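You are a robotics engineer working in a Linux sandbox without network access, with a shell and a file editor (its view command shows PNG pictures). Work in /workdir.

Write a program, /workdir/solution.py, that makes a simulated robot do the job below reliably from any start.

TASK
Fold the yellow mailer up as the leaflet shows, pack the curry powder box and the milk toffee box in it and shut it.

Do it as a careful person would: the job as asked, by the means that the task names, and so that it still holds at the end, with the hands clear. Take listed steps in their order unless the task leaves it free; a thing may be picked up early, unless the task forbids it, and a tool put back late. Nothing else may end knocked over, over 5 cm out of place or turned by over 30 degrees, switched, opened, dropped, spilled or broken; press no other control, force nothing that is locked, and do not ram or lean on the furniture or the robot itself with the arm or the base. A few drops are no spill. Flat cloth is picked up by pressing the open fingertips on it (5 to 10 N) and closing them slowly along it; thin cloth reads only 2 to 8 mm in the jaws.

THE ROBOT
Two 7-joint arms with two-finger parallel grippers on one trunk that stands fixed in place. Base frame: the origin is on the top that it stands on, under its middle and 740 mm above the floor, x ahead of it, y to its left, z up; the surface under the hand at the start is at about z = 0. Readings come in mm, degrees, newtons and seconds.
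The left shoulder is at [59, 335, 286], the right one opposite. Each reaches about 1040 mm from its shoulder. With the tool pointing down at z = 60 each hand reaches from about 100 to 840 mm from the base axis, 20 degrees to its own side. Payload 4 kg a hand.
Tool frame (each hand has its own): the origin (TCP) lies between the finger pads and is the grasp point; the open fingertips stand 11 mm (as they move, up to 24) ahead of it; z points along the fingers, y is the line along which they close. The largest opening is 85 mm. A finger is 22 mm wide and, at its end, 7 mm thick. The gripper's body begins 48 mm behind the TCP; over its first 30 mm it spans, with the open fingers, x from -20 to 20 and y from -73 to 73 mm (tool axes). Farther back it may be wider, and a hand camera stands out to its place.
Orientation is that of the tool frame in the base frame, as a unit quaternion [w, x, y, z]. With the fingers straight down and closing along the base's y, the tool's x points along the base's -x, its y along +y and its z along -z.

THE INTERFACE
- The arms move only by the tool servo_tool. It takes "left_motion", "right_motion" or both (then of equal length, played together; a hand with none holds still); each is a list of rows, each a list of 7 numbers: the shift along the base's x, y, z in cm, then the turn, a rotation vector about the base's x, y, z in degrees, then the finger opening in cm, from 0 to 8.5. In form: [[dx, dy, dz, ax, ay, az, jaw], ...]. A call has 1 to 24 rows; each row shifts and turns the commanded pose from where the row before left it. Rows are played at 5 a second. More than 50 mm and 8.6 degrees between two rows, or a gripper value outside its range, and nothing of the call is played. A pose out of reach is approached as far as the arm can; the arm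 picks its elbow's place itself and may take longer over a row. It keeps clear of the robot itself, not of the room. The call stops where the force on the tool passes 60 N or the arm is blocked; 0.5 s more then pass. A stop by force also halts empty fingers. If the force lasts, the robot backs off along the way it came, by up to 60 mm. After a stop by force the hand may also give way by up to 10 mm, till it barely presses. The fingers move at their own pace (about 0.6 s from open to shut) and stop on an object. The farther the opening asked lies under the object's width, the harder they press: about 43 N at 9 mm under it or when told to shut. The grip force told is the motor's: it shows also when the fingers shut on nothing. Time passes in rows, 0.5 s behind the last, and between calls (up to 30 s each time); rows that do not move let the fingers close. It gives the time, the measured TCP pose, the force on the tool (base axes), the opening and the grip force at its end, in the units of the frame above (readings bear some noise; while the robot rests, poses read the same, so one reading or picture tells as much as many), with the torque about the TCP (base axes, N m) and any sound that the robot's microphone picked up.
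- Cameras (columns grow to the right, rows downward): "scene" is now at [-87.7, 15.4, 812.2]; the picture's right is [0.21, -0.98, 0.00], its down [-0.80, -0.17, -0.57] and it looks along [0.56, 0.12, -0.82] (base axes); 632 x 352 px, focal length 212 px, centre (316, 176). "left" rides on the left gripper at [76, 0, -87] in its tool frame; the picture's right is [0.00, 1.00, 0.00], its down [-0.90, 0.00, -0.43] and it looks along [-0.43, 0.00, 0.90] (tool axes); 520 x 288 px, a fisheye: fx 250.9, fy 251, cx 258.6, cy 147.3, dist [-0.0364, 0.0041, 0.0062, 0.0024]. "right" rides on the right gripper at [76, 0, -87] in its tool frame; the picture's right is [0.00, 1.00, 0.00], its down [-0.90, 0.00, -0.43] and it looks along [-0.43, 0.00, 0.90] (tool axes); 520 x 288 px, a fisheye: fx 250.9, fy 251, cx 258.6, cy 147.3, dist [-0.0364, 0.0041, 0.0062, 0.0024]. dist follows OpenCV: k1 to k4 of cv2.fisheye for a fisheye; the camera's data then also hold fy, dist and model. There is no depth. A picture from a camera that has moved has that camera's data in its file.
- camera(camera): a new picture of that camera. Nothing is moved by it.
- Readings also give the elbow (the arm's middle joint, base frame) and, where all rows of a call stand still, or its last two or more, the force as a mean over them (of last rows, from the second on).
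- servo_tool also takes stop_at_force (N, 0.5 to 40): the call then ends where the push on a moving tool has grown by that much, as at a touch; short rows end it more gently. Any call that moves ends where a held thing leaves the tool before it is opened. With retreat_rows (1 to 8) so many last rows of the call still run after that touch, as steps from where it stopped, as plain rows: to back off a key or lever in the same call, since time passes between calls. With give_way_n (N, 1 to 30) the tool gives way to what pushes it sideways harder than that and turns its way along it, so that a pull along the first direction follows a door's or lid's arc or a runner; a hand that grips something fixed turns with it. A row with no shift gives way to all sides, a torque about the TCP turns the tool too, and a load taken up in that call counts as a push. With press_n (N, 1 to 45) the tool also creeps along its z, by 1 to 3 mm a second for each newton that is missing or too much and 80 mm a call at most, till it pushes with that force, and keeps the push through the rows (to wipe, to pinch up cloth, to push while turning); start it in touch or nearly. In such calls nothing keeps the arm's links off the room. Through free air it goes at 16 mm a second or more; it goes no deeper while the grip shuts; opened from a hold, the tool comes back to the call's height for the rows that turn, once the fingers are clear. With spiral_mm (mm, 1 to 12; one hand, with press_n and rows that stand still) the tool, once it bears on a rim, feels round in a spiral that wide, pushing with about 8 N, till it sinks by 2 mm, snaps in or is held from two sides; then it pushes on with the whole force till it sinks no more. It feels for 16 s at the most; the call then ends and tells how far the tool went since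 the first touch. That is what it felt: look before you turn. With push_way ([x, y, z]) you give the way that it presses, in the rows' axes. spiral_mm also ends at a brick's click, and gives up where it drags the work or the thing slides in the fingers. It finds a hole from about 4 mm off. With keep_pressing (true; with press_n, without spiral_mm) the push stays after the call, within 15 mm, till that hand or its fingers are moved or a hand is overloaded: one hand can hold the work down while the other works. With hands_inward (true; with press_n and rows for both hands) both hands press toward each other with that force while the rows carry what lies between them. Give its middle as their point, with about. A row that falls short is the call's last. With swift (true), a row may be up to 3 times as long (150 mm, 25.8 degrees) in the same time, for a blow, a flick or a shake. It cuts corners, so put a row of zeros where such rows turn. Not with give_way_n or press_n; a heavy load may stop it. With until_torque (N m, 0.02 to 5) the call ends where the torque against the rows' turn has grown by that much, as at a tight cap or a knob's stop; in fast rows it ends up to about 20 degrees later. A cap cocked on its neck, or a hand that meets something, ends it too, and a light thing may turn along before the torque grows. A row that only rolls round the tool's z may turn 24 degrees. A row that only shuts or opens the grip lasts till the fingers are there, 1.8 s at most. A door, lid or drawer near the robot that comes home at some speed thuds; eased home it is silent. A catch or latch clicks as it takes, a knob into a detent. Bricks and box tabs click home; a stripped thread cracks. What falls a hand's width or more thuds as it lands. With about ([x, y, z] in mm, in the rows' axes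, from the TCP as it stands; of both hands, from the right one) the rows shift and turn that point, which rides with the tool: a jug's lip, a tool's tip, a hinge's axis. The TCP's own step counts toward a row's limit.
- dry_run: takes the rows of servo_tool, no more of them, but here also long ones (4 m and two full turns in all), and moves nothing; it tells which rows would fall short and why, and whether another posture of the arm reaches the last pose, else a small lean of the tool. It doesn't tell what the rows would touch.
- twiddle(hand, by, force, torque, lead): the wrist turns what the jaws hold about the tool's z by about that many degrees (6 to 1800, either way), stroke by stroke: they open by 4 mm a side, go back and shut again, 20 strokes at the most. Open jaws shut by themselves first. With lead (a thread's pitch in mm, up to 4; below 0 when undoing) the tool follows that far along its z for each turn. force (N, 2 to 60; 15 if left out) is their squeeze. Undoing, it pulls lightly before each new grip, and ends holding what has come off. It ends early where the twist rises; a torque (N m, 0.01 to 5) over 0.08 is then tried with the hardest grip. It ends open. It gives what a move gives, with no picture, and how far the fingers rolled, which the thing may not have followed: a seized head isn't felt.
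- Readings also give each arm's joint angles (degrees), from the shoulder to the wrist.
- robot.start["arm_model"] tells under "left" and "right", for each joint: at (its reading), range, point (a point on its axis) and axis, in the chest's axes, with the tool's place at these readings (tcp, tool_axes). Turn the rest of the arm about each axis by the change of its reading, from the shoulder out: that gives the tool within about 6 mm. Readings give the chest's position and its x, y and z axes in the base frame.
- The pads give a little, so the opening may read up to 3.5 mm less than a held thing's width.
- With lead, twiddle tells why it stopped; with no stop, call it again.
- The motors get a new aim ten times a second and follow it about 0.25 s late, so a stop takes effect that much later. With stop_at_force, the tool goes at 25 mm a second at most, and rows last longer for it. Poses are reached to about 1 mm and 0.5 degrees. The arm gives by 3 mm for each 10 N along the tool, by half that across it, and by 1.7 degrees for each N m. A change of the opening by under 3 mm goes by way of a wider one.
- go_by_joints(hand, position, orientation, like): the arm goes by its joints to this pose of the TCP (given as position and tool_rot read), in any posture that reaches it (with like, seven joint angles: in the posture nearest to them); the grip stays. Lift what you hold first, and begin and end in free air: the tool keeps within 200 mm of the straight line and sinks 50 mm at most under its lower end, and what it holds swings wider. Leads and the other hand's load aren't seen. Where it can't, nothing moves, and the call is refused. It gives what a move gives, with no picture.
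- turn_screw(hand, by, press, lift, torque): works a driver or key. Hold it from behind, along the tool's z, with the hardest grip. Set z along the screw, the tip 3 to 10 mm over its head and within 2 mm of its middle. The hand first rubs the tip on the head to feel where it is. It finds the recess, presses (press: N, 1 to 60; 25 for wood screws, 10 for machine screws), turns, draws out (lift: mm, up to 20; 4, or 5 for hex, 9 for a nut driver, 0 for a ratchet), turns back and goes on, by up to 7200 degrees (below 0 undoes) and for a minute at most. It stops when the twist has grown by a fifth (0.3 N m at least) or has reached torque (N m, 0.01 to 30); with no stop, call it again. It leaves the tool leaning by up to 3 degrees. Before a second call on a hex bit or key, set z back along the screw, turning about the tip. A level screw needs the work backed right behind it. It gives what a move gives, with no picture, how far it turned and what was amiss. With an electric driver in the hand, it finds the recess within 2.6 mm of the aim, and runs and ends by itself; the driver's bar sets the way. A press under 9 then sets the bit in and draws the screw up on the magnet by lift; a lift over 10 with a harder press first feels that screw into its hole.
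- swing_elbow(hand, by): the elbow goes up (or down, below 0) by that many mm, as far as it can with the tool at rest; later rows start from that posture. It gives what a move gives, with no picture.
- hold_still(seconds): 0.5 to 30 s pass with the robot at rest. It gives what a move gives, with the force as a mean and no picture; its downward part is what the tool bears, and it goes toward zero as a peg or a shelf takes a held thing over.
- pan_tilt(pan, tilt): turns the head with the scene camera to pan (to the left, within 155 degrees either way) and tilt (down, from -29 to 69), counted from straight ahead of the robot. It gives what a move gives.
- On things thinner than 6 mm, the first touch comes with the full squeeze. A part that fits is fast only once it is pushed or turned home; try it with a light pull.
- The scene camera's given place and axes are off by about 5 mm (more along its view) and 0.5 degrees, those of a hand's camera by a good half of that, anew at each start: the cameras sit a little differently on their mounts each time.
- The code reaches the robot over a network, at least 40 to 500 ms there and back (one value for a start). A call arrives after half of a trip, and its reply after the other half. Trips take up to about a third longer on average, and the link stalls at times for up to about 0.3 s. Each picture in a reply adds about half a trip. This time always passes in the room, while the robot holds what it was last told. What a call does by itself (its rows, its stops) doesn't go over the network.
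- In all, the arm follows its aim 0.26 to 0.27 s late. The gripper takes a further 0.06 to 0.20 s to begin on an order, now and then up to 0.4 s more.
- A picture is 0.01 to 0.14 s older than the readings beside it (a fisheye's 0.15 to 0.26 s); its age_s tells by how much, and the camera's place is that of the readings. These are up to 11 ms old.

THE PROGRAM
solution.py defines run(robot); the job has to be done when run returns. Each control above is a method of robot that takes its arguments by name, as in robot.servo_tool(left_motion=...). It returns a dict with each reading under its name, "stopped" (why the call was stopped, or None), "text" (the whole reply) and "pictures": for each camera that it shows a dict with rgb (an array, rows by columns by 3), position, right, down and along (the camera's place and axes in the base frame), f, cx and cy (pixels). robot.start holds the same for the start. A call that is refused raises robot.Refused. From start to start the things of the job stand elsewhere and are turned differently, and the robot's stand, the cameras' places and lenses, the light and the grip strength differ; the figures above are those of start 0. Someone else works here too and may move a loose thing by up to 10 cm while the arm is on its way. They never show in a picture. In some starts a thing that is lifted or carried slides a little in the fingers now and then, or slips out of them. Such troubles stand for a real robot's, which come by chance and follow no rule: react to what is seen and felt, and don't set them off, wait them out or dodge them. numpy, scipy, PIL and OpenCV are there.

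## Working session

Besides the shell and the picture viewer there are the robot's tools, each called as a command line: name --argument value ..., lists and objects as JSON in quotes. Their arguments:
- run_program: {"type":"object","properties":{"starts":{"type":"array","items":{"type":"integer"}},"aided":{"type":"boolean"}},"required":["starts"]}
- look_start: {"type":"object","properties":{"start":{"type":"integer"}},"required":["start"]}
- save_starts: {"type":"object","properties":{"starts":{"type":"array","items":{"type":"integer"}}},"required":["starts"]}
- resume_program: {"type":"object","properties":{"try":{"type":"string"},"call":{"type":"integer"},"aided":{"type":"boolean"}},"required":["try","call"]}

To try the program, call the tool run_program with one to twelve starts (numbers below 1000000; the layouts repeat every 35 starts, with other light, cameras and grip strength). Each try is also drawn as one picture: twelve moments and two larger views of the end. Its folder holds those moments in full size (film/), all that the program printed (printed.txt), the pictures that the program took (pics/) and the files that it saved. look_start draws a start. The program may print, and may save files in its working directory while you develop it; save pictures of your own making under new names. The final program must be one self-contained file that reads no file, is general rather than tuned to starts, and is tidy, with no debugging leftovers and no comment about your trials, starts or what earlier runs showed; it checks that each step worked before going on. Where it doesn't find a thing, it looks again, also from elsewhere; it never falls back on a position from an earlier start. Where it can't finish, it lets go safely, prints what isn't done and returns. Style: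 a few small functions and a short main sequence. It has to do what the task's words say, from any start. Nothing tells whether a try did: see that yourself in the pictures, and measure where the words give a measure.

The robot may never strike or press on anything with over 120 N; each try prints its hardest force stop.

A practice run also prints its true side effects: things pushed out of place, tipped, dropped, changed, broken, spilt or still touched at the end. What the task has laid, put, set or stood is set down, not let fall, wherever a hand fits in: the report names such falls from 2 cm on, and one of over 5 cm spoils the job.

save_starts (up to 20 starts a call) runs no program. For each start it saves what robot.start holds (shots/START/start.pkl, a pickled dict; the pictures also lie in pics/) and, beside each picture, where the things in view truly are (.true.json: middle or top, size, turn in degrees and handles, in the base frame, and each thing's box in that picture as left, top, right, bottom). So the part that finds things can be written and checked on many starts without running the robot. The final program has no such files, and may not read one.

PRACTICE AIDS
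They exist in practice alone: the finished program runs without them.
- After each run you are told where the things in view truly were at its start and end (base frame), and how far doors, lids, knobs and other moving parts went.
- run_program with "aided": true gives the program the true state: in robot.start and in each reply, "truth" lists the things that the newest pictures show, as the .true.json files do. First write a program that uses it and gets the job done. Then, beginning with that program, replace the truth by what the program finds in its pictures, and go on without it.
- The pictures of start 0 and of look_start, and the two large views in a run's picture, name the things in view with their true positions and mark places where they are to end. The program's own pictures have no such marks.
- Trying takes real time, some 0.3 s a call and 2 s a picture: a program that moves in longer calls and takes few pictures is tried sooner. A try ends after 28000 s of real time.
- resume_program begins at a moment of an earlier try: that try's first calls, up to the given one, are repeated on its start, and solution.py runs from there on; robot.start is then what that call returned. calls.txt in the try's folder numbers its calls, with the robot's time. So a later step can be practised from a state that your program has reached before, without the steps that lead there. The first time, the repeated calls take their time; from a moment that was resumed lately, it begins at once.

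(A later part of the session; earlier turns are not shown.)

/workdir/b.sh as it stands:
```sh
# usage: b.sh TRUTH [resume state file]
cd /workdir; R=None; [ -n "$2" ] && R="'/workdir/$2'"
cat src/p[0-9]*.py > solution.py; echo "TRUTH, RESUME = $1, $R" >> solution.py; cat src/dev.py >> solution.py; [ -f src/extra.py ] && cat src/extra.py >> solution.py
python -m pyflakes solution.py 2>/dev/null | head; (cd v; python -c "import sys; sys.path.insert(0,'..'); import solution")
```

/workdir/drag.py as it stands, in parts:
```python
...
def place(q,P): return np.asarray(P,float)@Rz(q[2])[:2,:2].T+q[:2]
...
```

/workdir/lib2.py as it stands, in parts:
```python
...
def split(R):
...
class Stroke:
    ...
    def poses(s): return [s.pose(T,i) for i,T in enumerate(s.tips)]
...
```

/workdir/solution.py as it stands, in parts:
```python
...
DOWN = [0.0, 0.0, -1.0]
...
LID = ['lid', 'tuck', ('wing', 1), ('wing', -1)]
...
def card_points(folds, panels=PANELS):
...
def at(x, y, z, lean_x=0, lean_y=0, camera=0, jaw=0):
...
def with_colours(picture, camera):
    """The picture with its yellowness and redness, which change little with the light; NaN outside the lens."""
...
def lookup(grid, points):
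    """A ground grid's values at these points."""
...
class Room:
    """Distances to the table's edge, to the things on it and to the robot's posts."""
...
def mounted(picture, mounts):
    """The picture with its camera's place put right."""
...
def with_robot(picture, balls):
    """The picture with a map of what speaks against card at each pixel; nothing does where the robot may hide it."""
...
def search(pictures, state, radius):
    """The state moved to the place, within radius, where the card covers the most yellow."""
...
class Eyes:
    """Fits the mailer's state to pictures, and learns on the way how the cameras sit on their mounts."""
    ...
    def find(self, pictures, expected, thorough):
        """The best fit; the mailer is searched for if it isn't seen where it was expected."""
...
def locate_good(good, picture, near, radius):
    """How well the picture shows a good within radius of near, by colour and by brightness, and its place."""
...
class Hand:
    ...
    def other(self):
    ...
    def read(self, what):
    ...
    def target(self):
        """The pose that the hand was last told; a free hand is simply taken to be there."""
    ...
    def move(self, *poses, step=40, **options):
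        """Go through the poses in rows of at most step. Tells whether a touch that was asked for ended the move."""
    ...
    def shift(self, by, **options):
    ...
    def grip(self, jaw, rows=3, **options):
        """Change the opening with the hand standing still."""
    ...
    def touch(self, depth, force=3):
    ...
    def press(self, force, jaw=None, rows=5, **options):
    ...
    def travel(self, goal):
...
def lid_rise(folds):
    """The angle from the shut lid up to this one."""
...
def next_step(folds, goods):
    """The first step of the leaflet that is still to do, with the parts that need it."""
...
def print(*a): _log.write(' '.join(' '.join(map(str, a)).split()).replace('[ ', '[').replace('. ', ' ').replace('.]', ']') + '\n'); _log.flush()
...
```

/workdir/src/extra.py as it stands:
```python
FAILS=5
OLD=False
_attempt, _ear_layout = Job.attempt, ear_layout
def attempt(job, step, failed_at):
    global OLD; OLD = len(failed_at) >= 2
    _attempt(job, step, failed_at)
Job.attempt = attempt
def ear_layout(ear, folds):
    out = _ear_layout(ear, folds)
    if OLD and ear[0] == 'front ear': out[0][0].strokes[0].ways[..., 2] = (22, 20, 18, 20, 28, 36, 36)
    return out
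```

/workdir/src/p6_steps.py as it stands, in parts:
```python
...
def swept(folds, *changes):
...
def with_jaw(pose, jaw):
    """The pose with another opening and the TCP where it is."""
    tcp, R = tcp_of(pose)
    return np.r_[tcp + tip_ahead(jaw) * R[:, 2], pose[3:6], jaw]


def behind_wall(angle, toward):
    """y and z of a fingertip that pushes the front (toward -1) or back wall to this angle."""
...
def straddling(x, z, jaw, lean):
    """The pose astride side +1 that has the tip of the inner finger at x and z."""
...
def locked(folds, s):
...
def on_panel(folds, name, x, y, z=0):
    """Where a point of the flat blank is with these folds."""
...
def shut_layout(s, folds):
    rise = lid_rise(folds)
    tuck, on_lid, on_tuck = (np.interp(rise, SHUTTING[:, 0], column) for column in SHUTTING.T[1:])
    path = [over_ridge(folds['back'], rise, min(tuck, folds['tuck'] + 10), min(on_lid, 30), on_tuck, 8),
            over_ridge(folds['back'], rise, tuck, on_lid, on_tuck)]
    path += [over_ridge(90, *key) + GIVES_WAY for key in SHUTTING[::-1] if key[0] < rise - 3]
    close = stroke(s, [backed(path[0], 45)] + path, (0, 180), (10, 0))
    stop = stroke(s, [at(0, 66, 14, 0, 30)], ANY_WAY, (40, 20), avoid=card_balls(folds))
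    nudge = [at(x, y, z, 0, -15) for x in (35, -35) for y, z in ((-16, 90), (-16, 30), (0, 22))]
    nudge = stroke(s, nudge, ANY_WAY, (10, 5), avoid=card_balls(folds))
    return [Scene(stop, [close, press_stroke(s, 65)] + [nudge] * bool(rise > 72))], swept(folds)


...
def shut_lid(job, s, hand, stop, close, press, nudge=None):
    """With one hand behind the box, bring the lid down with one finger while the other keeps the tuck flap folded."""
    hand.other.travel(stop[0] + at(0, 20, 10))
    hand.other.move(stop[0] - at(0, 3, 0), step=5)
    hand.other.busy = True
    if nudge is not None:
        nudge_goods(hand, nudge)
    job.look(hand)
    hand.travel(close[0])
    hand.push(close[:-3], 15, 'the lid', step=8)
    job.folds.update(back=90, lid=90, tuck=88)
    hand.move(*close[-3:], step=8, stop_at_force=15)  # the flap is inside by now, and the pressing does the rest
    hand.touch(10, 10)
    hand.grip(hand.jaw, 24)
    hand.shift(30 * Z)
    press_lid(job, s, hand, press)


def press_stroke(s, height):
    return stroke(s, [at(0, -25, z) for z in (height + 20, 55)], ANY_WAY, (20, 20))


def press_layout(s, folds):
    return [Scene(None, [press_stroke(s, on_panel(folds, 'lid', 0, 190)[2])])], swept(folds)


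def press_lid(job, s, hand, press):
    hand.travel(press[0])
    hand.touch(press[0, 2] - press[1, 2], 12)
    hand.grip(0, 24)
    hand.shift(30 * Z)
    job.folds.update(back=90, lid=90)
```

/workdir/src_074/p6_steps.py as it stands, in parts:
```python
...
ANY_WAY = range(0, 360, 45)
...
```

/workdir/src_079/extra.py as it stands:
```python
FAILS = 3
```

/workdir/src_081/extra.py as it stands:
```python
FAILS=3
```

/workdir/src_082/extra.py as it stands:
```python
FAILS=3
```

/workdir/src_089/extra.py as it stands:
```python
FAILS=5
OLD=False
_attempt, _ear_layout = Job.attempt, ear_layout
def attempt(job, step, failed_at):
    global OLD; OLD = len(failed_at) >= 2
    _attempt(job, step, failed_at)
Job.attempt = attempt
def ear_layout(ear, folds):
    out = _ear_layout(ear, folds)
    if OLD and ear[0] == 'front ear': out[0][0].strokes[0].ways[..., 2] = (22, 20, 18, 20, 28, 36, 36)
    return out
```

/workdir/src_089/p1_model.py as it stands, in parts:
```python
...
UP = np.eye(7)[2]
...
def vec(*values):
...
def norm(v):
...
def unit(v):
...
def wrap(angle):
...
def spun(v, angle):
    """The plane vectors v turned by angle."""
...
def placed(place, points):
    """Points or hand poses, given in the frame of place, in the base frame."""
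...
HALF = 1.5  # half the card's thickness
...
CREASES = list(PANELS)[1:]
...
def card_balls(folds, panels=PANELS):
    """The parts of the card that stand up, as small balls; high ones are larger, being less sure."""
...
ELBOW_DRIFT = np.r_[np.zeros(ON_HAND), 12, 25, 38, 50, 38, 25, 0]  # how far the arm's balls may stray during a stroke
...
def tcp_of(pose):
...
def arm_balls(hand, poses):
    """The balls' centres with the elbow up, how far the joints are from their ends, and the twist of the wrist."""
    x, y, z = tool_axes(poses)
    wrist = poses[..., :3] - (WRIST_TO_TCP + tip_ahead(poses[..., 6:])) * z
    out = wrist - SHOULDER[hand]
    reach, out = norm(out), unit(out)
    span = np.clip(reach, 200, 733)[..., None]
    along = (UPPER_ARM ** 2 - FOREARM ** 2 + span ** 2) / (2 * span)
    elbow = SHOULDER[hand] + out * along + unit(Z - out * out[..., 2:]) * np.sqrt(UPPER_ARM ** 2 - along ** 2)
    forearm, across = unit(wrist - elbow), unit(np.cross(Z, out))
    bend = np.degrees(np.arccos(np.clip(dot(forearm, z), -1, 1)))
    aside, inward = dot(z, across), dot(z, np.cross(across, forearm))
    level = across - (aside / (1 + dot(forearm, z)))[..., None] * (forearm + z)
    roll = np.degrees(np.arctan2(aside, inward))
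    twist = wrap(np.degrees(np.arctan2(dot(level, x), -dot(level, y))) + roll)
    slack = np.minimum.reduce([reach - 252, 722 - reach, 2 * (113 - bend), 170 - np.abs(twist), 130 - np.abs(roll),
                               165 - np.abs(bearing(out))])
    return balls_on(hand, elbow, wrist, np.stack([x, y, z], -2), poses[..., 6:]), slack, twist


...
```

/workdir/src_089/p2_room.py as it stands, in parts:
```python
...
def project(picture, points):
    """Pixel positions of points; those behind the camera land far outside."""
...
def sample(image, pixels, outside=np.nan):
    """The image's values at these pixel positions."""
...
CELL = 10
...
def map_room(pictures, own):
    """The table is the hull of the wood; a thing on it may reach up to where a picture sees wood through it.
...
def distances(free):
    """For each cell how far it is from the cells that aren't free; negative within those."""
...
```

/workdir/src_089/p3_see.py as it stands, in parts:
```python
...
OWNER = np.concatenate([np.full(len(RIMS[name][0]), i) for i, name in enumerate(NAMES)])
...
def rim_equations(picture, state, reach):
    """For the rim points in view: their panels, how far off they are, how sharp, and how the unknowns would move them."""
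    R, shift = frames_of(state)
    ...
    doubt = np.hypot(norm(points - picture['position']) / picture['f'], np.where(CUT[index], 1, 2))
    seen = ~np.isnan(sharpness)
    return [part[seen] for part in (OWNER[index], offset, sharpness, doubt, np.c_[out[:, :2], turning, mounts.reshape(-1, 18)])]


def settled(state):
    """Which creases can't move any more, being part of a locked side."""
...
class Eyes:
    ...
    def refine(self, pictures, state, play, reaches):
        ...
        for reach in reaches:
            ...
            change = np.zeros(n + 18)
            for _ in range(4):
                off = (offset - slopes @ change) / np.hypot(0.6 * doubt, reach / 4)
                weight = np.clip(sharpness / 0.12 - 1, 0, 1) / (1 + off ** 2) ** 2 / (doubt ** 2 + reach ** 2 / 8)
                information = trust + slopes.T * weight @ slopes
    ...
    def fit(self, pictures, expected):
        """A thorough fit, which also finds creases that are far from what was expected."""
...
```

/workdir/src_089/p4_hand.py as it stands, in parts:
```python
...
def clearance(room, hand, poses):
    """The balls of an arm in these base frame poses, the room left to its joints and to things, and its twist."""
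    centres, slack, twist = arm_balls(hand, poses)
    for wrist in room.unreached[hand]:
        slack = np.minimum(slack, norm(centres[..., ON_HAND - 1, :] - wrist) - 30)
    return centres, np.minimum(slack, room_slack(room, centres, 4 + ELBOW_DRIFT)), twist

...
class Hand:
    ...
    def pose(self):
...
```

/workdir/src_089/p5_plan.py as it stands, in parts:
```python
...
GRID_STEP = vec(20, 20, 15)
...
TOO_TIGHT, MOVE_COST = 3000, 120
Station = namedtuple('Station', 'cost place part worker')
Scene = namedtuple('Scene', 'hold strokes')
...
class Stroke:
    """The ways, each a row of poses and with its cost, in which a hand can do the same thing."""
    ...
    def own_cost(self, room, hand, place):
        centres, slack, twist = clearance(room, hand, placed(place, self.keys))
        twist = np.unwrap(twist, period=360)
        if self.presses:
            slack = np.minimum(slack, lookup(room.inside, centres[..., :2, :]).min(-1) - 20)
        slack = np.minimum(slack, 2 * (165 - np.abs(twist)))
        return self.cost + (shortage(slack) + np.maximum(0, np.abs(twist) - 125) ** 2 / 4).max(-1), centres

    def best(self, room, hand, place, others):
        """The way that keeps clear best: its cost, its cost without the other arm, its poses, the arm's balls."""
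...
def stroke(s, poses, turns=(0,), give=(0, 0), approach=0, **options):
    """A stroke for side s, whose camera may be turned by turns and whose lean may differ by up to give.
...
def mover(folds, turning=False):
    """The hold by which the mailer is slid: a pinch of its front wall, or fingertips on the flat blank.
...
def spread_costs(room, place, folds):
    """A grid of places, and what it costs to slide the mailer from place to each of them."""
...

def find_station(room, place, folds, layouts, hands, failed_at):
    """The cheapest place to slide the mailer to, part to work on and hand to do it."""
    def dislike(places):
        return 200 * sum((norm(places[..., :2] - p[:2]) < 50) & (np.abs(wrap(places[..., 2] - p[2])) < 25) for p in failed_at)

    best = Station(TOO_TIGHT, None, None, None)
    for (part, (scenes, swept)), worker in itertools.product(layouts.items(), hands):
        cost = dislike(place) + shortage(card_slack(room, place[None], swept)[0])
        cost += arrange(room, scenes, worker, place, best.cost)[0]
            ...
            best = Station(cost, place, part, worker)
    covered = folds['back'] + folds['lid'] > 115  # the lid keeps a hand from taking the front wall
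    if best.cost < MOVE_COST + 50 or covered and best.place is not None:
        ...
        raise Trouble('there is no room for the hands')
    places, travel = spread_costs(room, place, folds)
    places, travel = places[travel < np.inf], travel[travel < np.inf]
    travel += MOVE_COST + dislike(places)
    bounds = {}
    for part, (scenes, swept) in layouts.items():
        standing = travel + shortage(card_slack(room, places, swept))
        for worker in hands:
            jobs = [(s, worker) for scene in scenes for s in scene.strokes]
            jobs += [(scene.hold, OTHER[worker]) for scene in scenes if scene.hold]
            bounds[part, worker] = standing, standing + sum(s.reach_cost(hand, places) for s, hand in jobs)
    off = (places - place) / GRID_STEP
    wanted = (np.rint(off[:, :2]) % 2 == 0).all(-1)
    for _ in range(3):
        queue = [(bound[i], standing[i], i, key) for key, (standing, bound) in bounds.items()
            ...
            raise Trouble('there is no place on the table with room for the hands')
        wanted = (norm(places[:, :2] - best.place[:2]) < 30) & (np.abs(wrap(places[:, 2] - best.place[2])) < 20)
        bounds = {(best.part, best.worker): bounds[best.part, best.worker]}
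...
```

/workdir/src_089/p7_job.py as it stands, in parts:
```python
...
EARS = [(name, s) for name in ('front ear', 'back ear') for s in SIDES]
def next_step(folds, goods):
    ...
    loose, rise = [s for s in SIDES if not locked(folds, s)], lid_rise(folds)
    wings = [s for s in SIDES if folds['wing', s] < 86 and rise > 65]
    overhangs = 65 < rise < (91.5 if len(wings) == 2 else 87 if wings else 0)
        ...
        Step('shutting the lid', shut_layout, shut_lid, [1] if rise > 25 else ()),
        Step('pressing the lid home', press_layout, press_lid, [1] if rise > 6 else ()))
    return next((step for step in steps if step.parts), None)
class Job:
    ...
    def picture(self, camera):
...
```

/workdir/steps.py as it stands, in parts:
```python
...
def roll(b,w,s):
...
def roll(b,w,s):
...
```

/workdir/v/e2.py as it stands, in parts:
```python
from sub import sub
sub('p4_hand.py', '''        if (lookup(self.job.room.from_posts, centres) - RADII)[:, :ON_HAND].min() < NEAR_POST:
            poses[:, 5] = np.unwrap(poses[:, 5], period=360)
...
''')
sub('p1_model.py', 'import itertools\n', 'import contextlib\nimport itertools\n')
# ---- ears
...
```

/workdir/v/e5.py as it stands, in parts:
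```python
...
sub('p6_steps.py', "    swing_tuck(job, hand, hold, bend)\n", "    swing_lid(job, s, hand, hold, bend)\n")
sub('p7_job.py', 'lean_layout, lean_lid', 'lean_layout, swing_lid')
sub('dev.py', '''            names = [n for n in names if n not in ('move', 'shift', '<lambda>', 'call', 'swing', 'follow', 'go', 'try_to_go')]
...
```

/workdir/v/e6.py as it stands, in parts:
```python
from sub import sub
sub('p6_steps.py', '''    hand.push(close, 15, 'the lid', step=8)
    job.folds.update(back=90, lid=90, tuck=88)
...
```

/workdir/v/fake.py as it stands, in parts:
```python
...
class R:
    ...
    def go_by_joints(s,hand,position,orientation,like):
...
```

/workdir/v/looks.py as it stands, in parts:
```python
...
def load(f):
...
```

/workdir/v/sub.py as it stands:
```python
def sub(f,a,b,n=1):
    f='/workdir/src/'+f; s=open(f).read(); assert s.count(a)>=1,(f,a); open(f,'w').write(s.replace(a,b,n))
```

```bash
cd /workdir/v; cat > e90.py <<'E'
from sub import sub
sub('p6_steps.py', '''    return [Scene(stop, [close, press_stroke(s, 65)] + [nudge] * bool(rise > 72))], swept(folds)''',
 '''    return [Scene(stop, [close, press_stroke(s)] + [nudge] * bool(rise > 72))], swept(folds)''')
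sub('p6_steps.py', '''    hand.grip(hand.jaw, 24)
    hand.shift(30 * Z)
    press_lid(job, s, hand, press)


def press_stroke(s, height):
    return stroke(s, [at(0, -25, z) for z in (height + 20, 55)], ANY_WAY, (20, 20))


def press_layout(s, folds):
    return [Scene(None, [press_stroke(s, on_panel(folds, 'lid', 0, 190)[2])])], swept(folds)


def press_lid(job, s, hand, press):
    hand.travel(press[0])
    hand.touch(press[0, 2] - press[1, 2], 12)
    hand.grip(0, 24)
    hand.shift(30 * Z)
    job.folds.update(back=90, lid=90)''', '''    hand.grip(hand.jaw, 24)
    hand.shift(65 * Z)  # the lid may spring up a little behind the fingers
    press_lid(job, s, hand, press)
    hand.other.shift(15 * Y)


def press_stroke(s):
    """It slants to the front, so that it doesn't drag the back wall outward."""
    return stroke(s, [at(0, -14, 130), at(0, -28, 55)], ANY_WAY, (20, 20))


def press_layout(s, folds):
    return [Scene(None, [press_stroke(s)])], swept(folds)


def press_lid(job, s, hand, press):
    """Press the lid home; if the back wall leans out and leaves a gap at the front, draw the lid forward too."""
    hand.travel(press[0])
    hand.move(press[1], step=5, stop_at_force=12)
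    if job.folds['back'] < 86:
        hand.press(15)
        hand.move(hand.target() - at(0, 11, 0), step=2, press_n=15, push_way=DOWN)
        hand.shift(2 * Z)
    hand.grip(0, 24)
    hand.shift(30 * Z)
    job.folds.update(back=90, lid=90)''')
sub('p7_job.py', "[1] if rise > 6 else ()))", "[1] if rise > 6 or folds['back'] < 86 else ()))")
sub('p5_plan.py', '''        twist = np.unwrap(twist, period=360)
        if self.presses:
            slack = np.minimum(slack, lookup(room.inside, centres[..., :2, :]).min(-1) - 20)
        slack = np.minimum(slack, 2 * (165 - np.abs(twist)))
''', '''        spin = np.abs(np.diff(twist, prepend=twist[:, :1]))  # large where the wrist passes through straight
        if self.presses:
            slack = np.minimum(slack, lookup(room.inside, centres[..., :2, :]).min(-1) - 20)
        slack = np.minimum.reduce([slack, 2 * (165 - np.abs(twist)), 140 - spin])
''')
sub('p5_plan.py', "    covered = folds['back'] + folds['lid'] > 115  # the lid keeps a hand from taking the front wall",
 "    covered = card_points(folds, LID[:2])[:, 1].min() < -5  # the lid keeps a hand from taking the front wall")
E
python e90.py; cd ..; : > src/extra.py; echo "FAILS=5" > src/extra.py; cp solution.py v/solution_089.py; ./b.sh False; cat v/t2.py; cat v/fake.py | head -60
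```

```text
from t1 import *
for run in sys.argv[1:]:
    for key in ('bend','shut'):
        for n in ats(run,key)[:3]: test(run,n)
    for n in ats(run,'shut')[:1]: test(run,n,{('wing',1):82}); test(run,n,{('wing',-1):82,'tuck':60,'back':90,'lid':1})
# dry test of swing/follow/view/push on a kinematic fake robot
from rt import *
class R:
    class Refused(Exception): pass
    def __init__(s):
        s.p={h:tcp_of(home(h)) for h in HANDS}; s.o={h:85. for h in HANDS}; s.n=[0,0]; s.start=s.read()
    def read(s):
        r={'stopped':None,'text':'','time':0}
        for h in HANDS:
            t,M=s.p[h]; pose=pose_of(t,M,s.o[h]); j=posture(h,pose[None])[0]
            r.update({h+'_position':t,h+'_tool_rot':np.roll(Rotation.from_matrix(M).as_quat(),1),h+'_opening':s.o[h],h+'_ft_force':[0,0,0],h+'_joint angles':j,h+'_elbow':limbs(h,j)[0]})
        return r
    def go_by_joints(s,hand,position,orientation,like):
        s.n[0]+=1; s.p[hand]=(vec(*position),Rotation.from_quat(np.roll(orientation,-1)).as_matrix()); return s.read()
    def servo_tool(s,**k):
        s.n[1]+=1
        for h in HANDS:
            rows=k.get(h+'_motion',[]); assert len(rows)<=24
            for row in rows:
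                row=vec(*row); assert norm(row[:3])<=5 and norm(row[3:6])<=8.6 and 0<=row[6]<=8.5,row
                t,M=s.p[h]; s.p[h]=(t+row[:3]*10,turn(row[3:6])@M); s.o[h]=row[6]*10
        return s.read()
for run,n in (('084_start13',1005),('084_start24',1003),('084_start18',328),('086_start25',1013)):
    m=mk(run,n); r=R(); j=Job(r); j.room,j.place,j.folds=m.room,m.place,m.folds
    step=next_step(j.folds,m.goods); st=find_station(j.room,j.place,j.folds,{p:step.layout(p,j.folds) for p in step.parts},HANDS,[]); j.place=st.place
    ways=arrange(j.room,step.layout(st.part,j.folds)[0],st.worker,j.place)[1]; H=j.hands[st.worker]
    H.other.travel(ways[0][0]); H.other.busy=True; b.print(H.other.pose()-ways[0][0],r.n); j.view(H); H.travel(ways[1][0]); b.print(H.pose()-ways[1][0],r.n); H.push(ways[1],10,'x'); H.other.busy=False; j.let_go(); j.view(H); j.view(H,[H.pose()[5]]); b.print(r.n)
```

```bash
cd /workdir/v; cat > e91.py <<'E'
from sub import sub
sub('p5_plan.py', '''    covered = card_points(folds, LID[:2])[:, 1].min() < -5  # the lid keeps a hand from taking the front wall
    if best.cost < MOVE_COST + 50 or covered and best.place is not None:
        return best
    if covered:
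''', '''    # The mailer is slid by its front wall, which is hard to get at under the lid.
    overhung, covered = card_points(folds, LID[:2])[:, 1].min() < -5, lid_rise(folds) < 65
    if best.cost < (TOO_TIGHT if covered else 1200 if overhung else MOVE_COST + 50):
        return best
    if covered:
''')
E
python e91.py; cd ..; ./b.sh False; cd v; cat > t6.py <<'E'
# station costs for every step of some runs, new against old
import sys,importlib,pickle,re,time,builtins as b
sys.path.insert(0,'..')
import numpy as np
import solution as new, solution_089 as old
def cost(m,run,n):
    S=pickle.load(open(f'../runs/{run}/state{n:03d}.pkl','rb')); room=m.Room(*S['room']); goods={g:S['goods'][g.name] for g in m.GOODS if g.name in S['goods']}
    step=m.next_step(S['folds'],goods); L={p:step.layout(p,S['folds']) for p in step.parts}
    try: st=m.find_station(room,S['place'],S['folds'],L,m.HANDS,[])
    except m.Trouble: return step.name,9999
    return step.name,st.cost
for run in sys.argv[1:]:
    out=[]
    for n in [int(m[1]) for m in re.finditer(r'(\d+) AT (?!pack)',open(f'../runs/{run}/log.txt').read())]:
        (nm,a),(_,c)=cost(old,run,n),cost(new,run,n)
        out.append(f"{nm.split()[-1]}:{a:.0f}"+(f"->{c:.0f}" if abs(c-a)>15 else ''))
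    b.print(run,*out,flush=True)
E
(timeout 500 python t6.py 089_start51 089_start54 089_start36 > o1.txt &  timeout 500 python t6.py 089_start50 089_start68 089_start58 > o2.txt; wait); cat o1.txt o2.txt
```

```text
089_start51 wall:326 lid:31 wall:160 ear:190 ear:143 ear:142->263 ear:171->324 ear:301 ear:63 side:156 side:23 side:163 side:161 wing:86 wing:290 flap:355 lid:117
089_start54 wall:498 lid:31 wall:356 ear:316 ear:151 ear:139 ear:170 side:55 side:1 side:173 side:172 back:22 wing:163->321 wing:225 flap:142 lid:119 lid:352
089_start36 wall:279 lid:32 wall:160 ear:192 ear:113 ear:112 ear:167 side:31 side:0 side:311 side:163 wing:53 wing:158 flap:92 lid:148
089_start50 wall:286 lid:33 wall:158 ear:197 ear:243 ear:154 ear:321 side:31 side:0 side:289 side:168 back:0 wing:146 wing:263->563 flap:141 lid:207
089_start68 wall:463 lid:31 wall:87 ear:221 ear:209 ear:348 ear:181 side:113 side:30 side:170 side:412 wing:131 wing:306 flap:477 lid:119 home:0
089_start58 wall:362 lid:32 wall:127 ear:175 ear:273 ear:70 ear:178 side:50 side:0 side:250 side:331 back:13 wing:154 back:15 wing:156 wing:226 flap:90 lid:146
```

```bash
cd /workdir/v; cat > e92.py <<'E'
from sub import sub
sub('p5_plan.py', '''        centres, slack, twist = clearance(room, hand, placed(place, self.keys))
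        spin = np.abs(np.diff(twist, prepend=twist[:, :1]))  # large where the wrist passes through straight
''', '''        centres, slack, (roll, twist) = clearance(room, hand, placed(place, self.keys))
        twist = np.unwrap(twist - roll, period=360) + roll  # both spin fast where the wrist is nearly straight
''')
sub('p5_plan.py', "        slack = np.minimum.reduce([slack, 2 * (165 - np.abs(twist)), 140 - spin])\n", "        slack = np.minimum(slack, 2 * (165 - np.abs(twist)))\n")
sub('p1_model.py', "poses[..., 6:]), slack, twist\n", "poses[..., 6:]), slack, (roll, twist)\n")
sub('p1_model.py', "how far the joints are from their ends, and the twist of the wrist.", "how far the joints are from their ends, and the wrist's roll and twist.")
sub('p4_hand.py', '''the room left to its joints and to things, and its twist."""
    centres, slack, twist = arm_balls(hand, poses)''', '''the room left to its joints and to things, its wrist's angles."""
    centres, slack, angles = arm_balls(hand, poses)''')
sub('p4_hand.py', "4 + ELBOW_DRIFT)), twist", "4 + ELBOW_DRIFT)), angles")
E
python e92.py; cd ..; ./b.sh False; cd v; (timeout 500 python t6.py 089_start51 089_start54  > o1.txt &  timeout 500 python t6.py 089_start50 089_start68  > o2.txt; wait); cat o1.txt o2.txt
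```

```text
089_start51 wall:326 lid:31 wall:160 ear:190 ear:143 ear:142->263 ear:171->324 ear:301 ear:63 side:156 side:23 side:163 side:161 wing:86 wing:290 flap:355 lid:117
089_start54 wall:498 lid:31 wall:356 ear:316 ear:151 ear:139 ear:170 side:55 side:1 side:173 side:172 back:22 wing:163->321 wing:225 flap:142 lid:119 lid:352
089_start50 wall:286 lid:33 wall:158 ear:197 ear:243 ear:154 ear:321 side:31 side:0 side:289 side:168 back:0 wing:146 wing:263->563 flap:141 lid:207
089_start68 wall:463 lid:31 wall:87 ear:221 ear:209 ear:348 ear:181 side:113 side:30 side:170 side:412 wing:131 wing:306 flap:477 lid:119 home:0
```

```bash
cd /workdir; cat src/p[0-9]*.py > /tmp/f.py; awk 'length>120{print FILENAME":"FNR": "length": "$0}' src/p[0-9]*.py; python - <<'E'
import ast,re
s=open('/tmp/f.py').read(); t=ast.parse(s)
names=set()
for n in ast.walk(t):
    if isinstance(n,(ast.FunctionDef,ast.ClassDef)): names.add(n.name)
for n in t.body:
    if isinstance(n,ast.Assign):
        for x in ast.walk(n.targets[0]):
            if isinstance(x,ast.Name): names.add(x.id)
print([n for n in names if len(re.findall(r'\b'+n+r'\b',s))<2])
print([(n.name,n.end_lineno-n.lineno+1) for n in ast.walk(t) if isinstance(n,ast.FunctionDef) and n.end_lineno-n.lineno>=27])
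print(len(s.splitlines()))
E
```

```text
src/p1_model.py:199: 121:        for x, y, z, r, k in ((0, 7, -28, 17, 0.5), (0, 28, -46, 17, 0.25), (0, 45, -66, 18, 0.1), (58, 22, -178, 28, 0))]
src/p1_model.py:204: 122: SNUG_RADII = np.where(RADII < 20, RADII - 8, RADII)[2:ON_HAND]  # of the hand behind its fingertips, with nothing to spare
src/p2_room.py:107: 124:         self.from_things, self.from_posts = (distances(tops[..., None] <= CELL * np.arange(75)) for tops in (things, posts))
src/p3_see.py:19: 121: USUAL += [{('outer', s): 90, ('top', s): 88, ('inner', s): 92, ('front ear', s): 90, ('back ear', s): 90} for s in SIDES]
src/p3_see.py:69: 135:     rings = project(picture, picture['position'] + unit(toward)[:, None] + rings * np.tan(np.arcsin(size.clip(0, 0.9)))[:, None, None])
src/p3_see.py:112: 121:     offset = steps[2:-2][best] + np.clip((after - before) / (4 * np.maximum(1e-3, 2 * peak - before - after)), -0.5, 0.5)
src/p3_see.py:136: 122:     """For the rim points in view: their panels, how far off they are, how sharp, and how the unknowns would move them."""
src/p3_see.py:150: 128:     return [part[seen] for part in (OWNER[index], offset, sharpness, doubt, np.c_[out[:, :2], turning, mounts.reshape(-1, 18)])]
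src/p3_see.py:156: 131:     return np.array([name[0] in ('front ear', 'back ear', 'outer', 'top', 'inner') and locked(folds, name[1]) for name in CREASES])
src/p3_see.py:185: 125:     against = sum(sample(p['against'], project(p, low.reshape(len(low), -1, 3)), 0) for p in pictures).reshape(low.shape[:3])
src/p3_see.py:226: 124:         trust[:n, :n], trust[n:, n:] = np.diag(np.r_[20, 20, 10, np.where(settled(state), 0.1, play)] ** -2), self.certainty
src/p3_see.py:238: 124:         sharp = np.concatenate([np.full(len(row[0]), picture['camera'] != 'scene') for row, picture in zip(rows, pictures)])
src/p3_see.py:247: 123:                         if missed > 0.3 * found + 2 or found < 4 or fit.missed[own].sum() > 0.3 * fit.found[own].sum() + 2]
src/p3_see.py:300: 122:         return sample(cues, project(picture, np.concatenate([points, np.full_like(points[..., :1], good.height)], -1)), 0)
src/p3_see.py:307: 122:     scores = np.array([score(cv2.filter2D(top, -1, label_pattern(good, spun(patch, -yaw)))) for yaw in range(0, 180, 10)])
src/p4_hand.py:6: 124: ROUTE_TRIES = ((20, 150, 10), (25, 330, 10), (35, 330, 10), (22, None, 10), (50, None, 10), (24, 330, -15), (65, None, -15))
src/p4_hand.py:26: 122:     """Four postures that lead from joints, at the first of two poses, to the other, and by how much that is too tight."""
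src/p4_hand.py:59: 123:     """Poses along the path no farther apart than step, each with an opening and the index of the pose that it leads to."""
src/p4_hand.py:139: 122:         """Go on from the first of the poses through the others; if that takes more than force, come back the same way."""
src/p4_hand.py:223: 122:                 kinds += [lookup(room.inside, tips) - 40, lookup(room.from_footprints, tips) - 30, ceiling - tips[..., 2]]
src/p4_hand.py:238: 122:         """Go straight through the postures. Near a post the robot might pick a way round of its own, so rows are used."""
src/p4_hand.py:255: 122:                 hand=self.name, position=tcp.tolist(), orientation=np.roll(Rotation.from_matrix(R).as_quat(), 1).tolist(),
src/p5_plan.py:117: 124:     holds += [at(x * s, y, 3, camera=camera, jaw=62) for x, y in ((185, 0), (93, 160)) for s in SIDES for camera in (0, 180)
src/p5_plan.py:129: 121:     holds = [mover(folds).ways[:, 0].mean(0) * (1, 1, 1, 0, 0, 0, 1) + at(0, 0, 0, camera=turned) for turned in (0, 180)]
src/p5_plan.py:158: 126:         return 200 * sum((norm(places[..., :2] - p[:2]) < 50) & (np.abs(wrap(places[..., 2] - p[2])) < 25) for p in failed_at)
src/p6_steps.py:80: 125:     push += [at(25, *behind_wall(a, -1), 0, -20 if a < 60 else -10) for a in (35, 55, 80, 105, 125, 138, 148, 156, 164, 175)]
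src/p6_steps.py:130: 123:     push += [at(35, *behind_wall(a, 1), 0, 25 if a < 100 else 15) for a in (55, 70, 90, 110, 125, 135, 143, 149, 156, 166)]
src/p6_steps.py:156: 125:         push = stroke(s, np.array(path) + at(0, 0, 0, camera=270), give=(10, 5), avoid=card_balls(folds, LID) + (0, 0, 0, 3))
src/p6_steps.py:214: 122:     if folds['top', s] + folds['inner', s] > 60:  # the inner wall has curled over, so the outer finger stands the wall up
src/p6_steps.py:216: 126:     over += [straddling(*p) for p in ((50, 72, 50, 25), (52, 62, 42, 20), (53, 52, 38, 14), (56, 44, 35, 7), (62, 35, 29, 0))]
src/p6_steps.py:217: 125:     lock = [at(80, 10, 33, 0, -20, 270, 32), *(at(x, 26, 28, 0, -37, 270, jaw) for x, jaw in ((80, 32), (83, 22), (85, 14)))]
src/p6_steps.py:339: 121:     ways = np.array([[pinch(*state, turn(aside * Y) @ turn(camera * Z)) for state in states] for aside, camera in grips])
src/p6_steps.py:375: 122:     rear, front = on_panel(state, 'lid', 0, 212 - on_lid, -HALF - loose), on_panel(state, 'tuck', 0, 212 + on_tuck, -HALF)
src/p7_job.py:18: 131:     poses = [at(0, 0, 2 + 5 * upright + abs(lean) / 6 + abs(aside) / 2, *spun(vec(lean, aside), askew), turned + askew, good.width)
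src/p7_job.py:79: 124:     """A few poses, in the base frame, in which the hand can set a good down clear of the zone, the card and other goods."""
src/p7_job.py:94: 132:         ways = Stroke(there.reshape(-1, 1, 7)[few] + [70 * UP, 0 * UP], cost.ravel()[few], placed(job.place, card_balls(job.folds)))
src/p7_job.py:168: 127:         Step('folding an ear', ear_layout, fold_ear, [ear for ear in EARS if folds[ear] < 70 and folds['outer', ear[1]] < 15]),
src/p7_job.py:218: 140:         self.room = map_room(pictures, np.concatenate([placed(self.place, card_points(self.folds)), *map(round_good, self.goods.values())]))
src/p7_job.py:261: 122:             views.cost += 1000 * (np.abs(wrap(poses[:, 5] - pose[5])) < 1) + 1000 * (norm(poses[:, 3:5] - pose[3:5]) < 15)
src/p7_job.py:267: 121:         least = 1 if hand.other.busy else 3 if hand.name not in self.eyes.tried else 2 if self.folds['front'] > 10 else 1
['run']
[('find_route', 31), ('find_station', 42), ('move', 29)]
2058
```

```bash
cd /workdir; cp -r src src_090pre; cd v; cat > e93.py <<'E'
from sub import sub
P1,P2,P3,P4,P5,P6,P7='p1_model.py p2_room.py p3_see.py p4_hand.py p5_plan.py p6_steps.py p7_job.py'.split()
sub(P1,"for x, y, z, r, k in ((0, 7, -28, 17, 0.5), (0, 28, -46, 17, 0.25), (0, 45, -66, 18, 0.1), (58, 22, -178, 28, 0))]",
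 "for x, y, z, r, k in ((0, 7, -28, 17, 0.5), (0, 28, -46, 17, 0.25), (0, 45, -66, 18, 0.1),\n                             (58, 22, -178, 28, 0))]")
sub(P1,"# of the hand behind its fingertips, with nothing to spare","# of the hand behind its fingertips")
sub(P2,"        self.from_things, self.from_posts = (distances(tops[..., None] <= CELL * np.arange(75)) for tops in (things, posts))",
 "        levels = CELL * np.arange(75)\n        self.from_things, self.from_posts = (distances(tops[..., None] <= levels) for tops in (things, posts))")
sub(P3,"('back ear', s): 90} for s in SIDES]","('back ear', s): 90}\n          for s in SIDES]")
sub(P3,"    rings = project(picture, picture['position'] + unit(toward)[:, None] + rings * np.tan(np.arcsin(size.clip(0, 0.9)))[:, None, None])",
 "    rings *= np.tan(np.arcsin(size.clip(0, 0.9)))[:, None, None]\n    rings = project(picture, picture['position'] + unit(toward)[:, None] + rings)")
sub(P3,"    offset = steps[2:-2][best] + np.clip((after - before) / (4 * np.maximum(1e-3, 2 * peak - before - after)), -0.5, 0.5)",
 "    curvature = np.maximum(1e-3, 2 * peak - before - after)\n    offset = steps[2:-2][best] + np.clip((after - before) / (4 * curvature), -0.5, 0.5)")
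sub(P3,"For the rim points in view: their panels, how far off they are, how sharp, and how the unknowns would move them.","For the rim points in view: their panels, how far off they are, how sharp, and how the unknowns move them.")
sub(P3,"""    seen = ~np.isnan(sharpness)
    return [part[seen] for part in (OWNER[index], offset, sharpness, doubt, np.c_[out[:, :2], turning, mounts.reshape(-1, 18)])]""",
"""    slopes = np.c_[out[:, :2], turning, mounts.reshape(-1, 18)]
    return [part[~np.isnan(sharpness)] for part in (OWNER[index], offset, sharpness, doubt, slopes)]""")
sub(P3,"and locked(folds, name[1]) for name in CREASES])","and locked(folds, name[1])\n                     for name in CREASES])")
sub(P3,"    against = sum(sample(p['against'], project(p, low.reshape(len(low), -1, 3)), 0) for p in pictures).reshape(low.shape[:3])",
 "    against = sum(sample(p['against'], project(p, low.reshape(len(low), -1, 3)), 0) for p in pictures)\n    against = against.reshape(low.shape[:3])")
sub(P3,"        trust[:n, :n], trust[n:, n:] = np.diag(np.r_[20, 20, 10, np.where(settled(state), 0.1, play)] ** -2), self.certainty",
 "        trust[:n, :n] = np.diag(np.r_[20, 20, 10, np.where(settled(state), 0.1, play)] ** -2)\n        trust[n:, n:] = self.certainty")
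sub(P3,"        sharp = np.concatenate([np.full(len(row[0]), picture['camera'] != 'scene') for row, picture in zip(rows, pictures)])",
 "        sharp = np.repeat([picture['camera'] != 'scene' for picture in pictures], [len(row[0]) for row in rows])")
sub(P3,"if missed > 0.3 * found + 2 or found < 4 or fit.missed[own].sum() > 0.3 * fit.found[own].sum() + 2]",
 "if missed > 0.3 * found + 2 or found < 4\n                        or fit.missed[own].sum() > 0.3 * fit.found[own].sum() + 2]")
sub(P3,"        return sample(cues, project(picture, np.concatenate([points, np.full_like(points[..., :1], good.height)], -1)), 0)",
 "        return sample(cues, project(picture, np.insert(points, 2, good.height, -1)), 0)")
sub(P3,"spun(patch, -yaw)))) for yaw in range(0, 180, 10)])","spun(patch, -yaw))))\n                       for yaw in range(0, 180, 10)])")
sub(P4,"(50, None, 10), (24, 330, -15), (65, None, -15))","(50, None, 10),\n               (24, 330, -15), (65, None, -15))")
sub(P4,"Four postures that lead from joints, at the first of two poses, to the other, and by how much that is too tight.","Four postures that lead from joints, at the first of two poses, to the other, and how much room they lack.")
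sub(P4,"Poses along the path no farther apart than step, each with an opening and the index of the pose that it leads to.","Poses along the path no farther apart than step, each with an opening and the index of its leg.")
sub(P4,"Go on from the first of the poses through the others; if that takes more than force, come back the same way.","Go from the first of the poses through the others; if that takes more than force, come back the same way.")
sub(P4,"lookup(room.from_footprints, tips) - 30, ceiling - tips[..., 2]]","lookup(room.from_footprints, tips) - 30,\n                          ceiling - tips[..., 2]]")
sub(P4,"Go straight through the postures. Near a post the robot might pick a way round of its own, so rows are used.","Go straight through the postures; near a post by rows, as the robot might pick a way round of its own.")
sub(P4,"""        tcp, R = tcp_of(pose)
        for _ in range(3):
            self.job.reading = self.job.robot.go_by_joints(
                hand=self.name, position=tcp.tolist(), orientation=np.roll(Rotation.from_matrix(R).as_quat(), 1).tolist(),
                like=joints.tolist())""","""        tcp, R = tcp_of(pose)
        orientation = np.roll(Rotation.from_matrix(R).as_quat(), 1)
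        for _ in range(3):
            self.job.reading = self.job.robot.go_by_joints(
                hand=self.name, position=tcp.tolist(), orientation=orientation.tolist(), like=joints.tolist())""")
sub(P5,"""    holds += [at(x * s, y, 3, camera=camera, jaw=62) for x, y in ((185, 0), (93, 160)) for s in SIDES for camera in (0, 180)
              if turning]""","""    if turning:
        holds += [at(x * s, y, 3, camera=camera, jaw=62)
                  for x, y in ((185, 0), (93, 160)) for s in SIDES for camera in (0, 180)]""")
sub(P5,"    holds = [mover(folds).ways[:, 0].mean(0) * (1, 1, 1, 0, 0, 0, 1) + at(0, 0, 0, camera=turned) for turned in (0, 180)]",
 "    upright = mover(folds).ways[:, 0].mean(0) * (1, 1, 1, 0, 0, 0, 1)\n    holds = [upright + at(0, 0, 0, camera=turned) for turned in (0, 180)]")
sub(P5,'''def find_station(room, place, folds, layouts, hands, failed_at):
    """The cheapest place to slide the mailer to, part to work on and hand to do it."""
    def dislike(places):
        return 200 * sum((norm(places[..., :2] - p[:2]) < 50) & (np.abs(wrap(places[..., 2] - p[2])) < 25) for p in failed_at)

    best = Station(TOO_TIGHT, None, None, None)
    for (part, (scenes, swept)), worker in itertools.product(layouts.items(), hands):
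        cost = dislike(place) + shortage''','''def close_to(places, place, distance, angle):
    return (norm(places[..., :2] - place[:2]) < distance) & (np.abs(wrap(places[..., 2] - place[2])) < angle)


def dislike(places, failed_at):
    return 200 * sum(close_to(places, place, 50, 25) for place in failed_at)


def find_station(room, place, folds, layouts, hands, failed_at):
    """The cheapest place to slide the mailer to, part to work on and hand to do it."""
    best = Station(TOO_TIGHT, None, None, None)
    for (part, (scenes, swept)), worker in itertools.product(layouts.items(), hands):
        cost = dislike(place, failed_at) + shortage''')
sub(P5,'''    places, travel = spread_costs(room, place, folds)
    places, travel = places[travel < np.inf], travel[travel < np.inf]
    travel += MOVE_COST + dislike(places)
    bounds = {}''','''    places, travel = spread_costs(room, place, folds)
    places, travel = places[travel < np.inf], travel[travel < np.inf]
    coarse = (np.rint((places - place) / GRID_STEP)[:, :2] % 2 == 0).all(-1)
    return better_station(room, best, places, travel + MOVE_COST + dislike(places, failed_at), coarse, layouts, hands)


def better_station(room, best, places, travel, wanted, layouts, hands):
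    """Try to beat the best station: first at the wanted ones of the places, then round the best of those."""
    bounds = {}''')
sub(P5,'''    off = (places - place) / GRID_STEP
    wanted = (np.rint(off[:, :2]) % 2 == 0).all(-1)
''','')
sub(P5,"        wanted = (norm(places[:, :2] - best.place[:2]) < 30) & (np.abs(wrap(places[:, 2] - best.place[2])) < 20)","        wanted = close_to(places, best.place, 30, 20)")
sub(P6,"-20 if a < 60 else -10) for a in (35,","-20 if a < 60 else -10)\n             for a in (35,")
sub(P6,"25 if a < 100 else 15) for a in (55,","25 if a < 100 else 15)\n             for a in (55,")
sub(P6,"give=(10, 5), avoid=card_balls(folds, LID) + (0, 0, 0, 3))","give=(10, 5),\n                      avoid=card_balls(folds, LID) + (0, 0, 0, 3))")
sub(P6,"# the inner wall has curled over, so the outer finger stands the wall up","# the inner wall has curled over; the outer finger stands it up")
sub(P6,"    over += [straddling(*p) for p in ((50, 72,","    over += [straddling(*key)\n             for key in ((50, 72,")
sub(P6,"    lock = [at(80, 10, 33, 0, -20, 270, 32), *(at(x, 26, 28, 0, -37, 270, jaw) for x, jaw in ((80, 32), (83, 22), (85, 14)))]",
 "    lock = [at(80, 10, 33, 0, -20, 270, 32)]\n    lock += [at(x, 26, 28, 0, -37, 270, jaw) for x, jaw in ((80, 32), (83, 22), (85, 14))]")
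sub(P6,"for state in states] for aside, camera in grips])","for state in states]\n                     for aside, camera in grips])")
sub(P6,"    rear, front = on_panel(state, 'lid', 0, 212 - on_lid, -HALF - loose), on_panel(state, 'tuck', 0, 212 + on_tuck, -HALF)",
 "    rear = on_panel(state, 'lid', 0, 212 - on_lid, -HALF - loose)\n    front = on_panel(state, 'tuck', 0, 212 + on_tuck, -HALF)")
sub(P7,"*spun(vec(lean, aside), askew), turned + askew, good.width)\n             for","*spun(vec(lean, aside), askew),\n                turned + askew, good.width) for")
sub(P7,"A few poses, in the base frame, in which the hand can set a good down clear of the zone, the card and other goods.","A few base frame poses in which the hand can set a good down clear of the zone, the card and other goods.")
sub(P7,"""    for _ in range(4):
        few = np.argsort(cost.ravel())[:200]
        ways = Stroke(there.reshape(-1, 1, 7)[few] + [70 * UP, 0 * UP], cost.ravel()[few], placed(job.place, card_balls(job.folds)))""",
"""    card = placed(job.place, card_balls(job.folds))
    for _ in range(4):
        few = np.argsort(cost.ravel())[:200]
        ways = Stroke(there.reshape(-1, 1, 7)[few] + [70 * UP, 0 * UP], cost.ravel()[few], card)""")
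sub(P7,"fold_ear, [ear for ear in EARS if folds[ear] < 70 and folds['outer', ear[1]] < 15]),","fold_ear, ears),")
sub(P7,"    wings = [s for s in SIDES if","    ears = [ear for ear in EARS if folds[ear] < 70 and folds['outer', ear[1]] < 15]\n    wings = [s for s in SIDES if")
sub(P7,"        self.room = map_room(pictures, np.concatenate([placed(self.place, card_points(self.folds)), *map(round_good, self.goods.values())]))",
 "        own = [placed(self.place, card_points(self.folds)), *map(round_good, self.goods.values())]\n        self.room = map_room(pictures, np.concatenate(own))")
sub(P7,"            views.cost += 1000 * (np.abs(wrap(poses[:, 5] - pose[5])) < 1) + 1000 * (norm(poses[:, 3:5] - pose[3:5]) < 15)",
 "            views.cost += 1000 * (np.abs(wrap(poses[:, 5] - pose[5])) < 1)\n            views.cost += 1000 * (norm(poses[:, 3:5] - pose[3:5]) < 15)")
sub(P7,"        least = 1 if hand.other.busy else 3 if hand.name not in self.eyes.tried else 2 if self.folds['front'] > 10 else 1",
 "        least = 1 if hand.other.busy else 3 if hand.name not in self.eyes.tried else 1 + (self.folds['front'] > 10)")
E
python e93.py; cd ..; awk 'length>120{print FILENAME":"FNR": "length": "$0}' src/p[0-9]*.py; ./b.sh False; cd v; (timeout 500 python t6.py 089_start51 > o1.txt & timeout 300 python fake.py > o2.txt 2>&1; wait); cat o1.txt; tail -4 o2.txt; ls
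```

```text
089_start51 wall:326 lid:31 wall:160 ear:190 ear:143 ear:142->263 ear:171->324 ear:301 ear:63 side:156 side:23 side:163 side:161 wing:86 wing:290 flap:355 lid:117
[17, 9]
[   0.    0.   -0.    0.   -0. -720.    0.] [5, 1]
[   0.    0.   -0.   -0.   -0. -360.    0.] [11, 2]
[21, 6]
a.png
b.png
b1.png
c.py
c23.py
cal.pkl
cal.py
cal2.py
e1.py
e1.txt
e2.py
e2.txt
e3.py
e4.py
e5.py
e6.py
e90.py
e91.py
e92.py
e93.py
eg.py
es.py
ev.py
fake.py
g.py
g1.py
g2.py
g3.py
gl.py
lf.png
lf.py
lk.png
lk.py
log.txt
looks.py
m.png
np_.py
o1.txt
o2.txt
pl.py
pl0.txt
pl24.txt
pr.py
rm.png
rm.py
rm2.py
ro.py
room.py
room0.pkl
room19.pkl
room24.pkl
room25.pkl
rt.py
rt2.py
rt3.py
solution_089.py
st.py
sub.py
sv.png
sv.py
t1.py
t2.py
t3.py
t5.py
t6.py
t7.py
tail.py
tk.py
tl.py
wings.py
wood.py
wood2.py
```

```bash
cd /workdir/v; cat > t8.py <<'E'
import sys,pickle,glob,cv2,builtins as b
sys.path.insert(0,'..')
import numpy as np
import solution as new, solution_089 as old
def pics(m,ps): return [m.with_robot(m.mounted(m.with_colours(dict(p,rgb=cv2.imdecode(p['rgb'],1)),p['camera']),np.zeros(18)),np.concatenate(list(p['balls'].values()))) for p in ps]
for f in sorted(glob.glob('../runs/089_start54/look*.pkl'))[::20]:
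    S=pickle.load(open(f,'rb')); r=[]
    for m in (old,new):
        P=pics(m,S['pics']); ex=np.r_[S['place'],list(S['folds'].values())]; r.append(np.r_[m.Eyes().find(P,ex,True).state,m.search(P,ex,250)])
    b.print(f,np.abs(r[0]-r[1]).max())
for f in sorted(glob.glob('../runs/089_start54/good*.pkl'))[:3]:
    S=pickle.load(open(f,'rb')); r=[]
    for m in (old,new):
        g=[g for g in m.GOODS if g.name==S['good']][0]; r.append(np.r_[m.locate_good(g,pics(m,S['pics'].values())[0],S['tplace'],250)])
    b.print(f,np.abs(r[0]-r[1]).max())
E
python t8.py; cd ..; cp -r src src_090; cat src/extra.py
```

```text
../runs/089_start54/look0030.pkl 0.0
../runs/089_start54/look0454.pkl 0.0
../runs/089_start54/look0968.pkl 0.0
../runs/089_start54/look1474.pkl 0.0
../runs/089_start54/good043.pkl 0.0
../runs/089_start54/good1021.pkl 0.0
../runs/089_start54/good1176.pkl 0.0
FAILS=5
```

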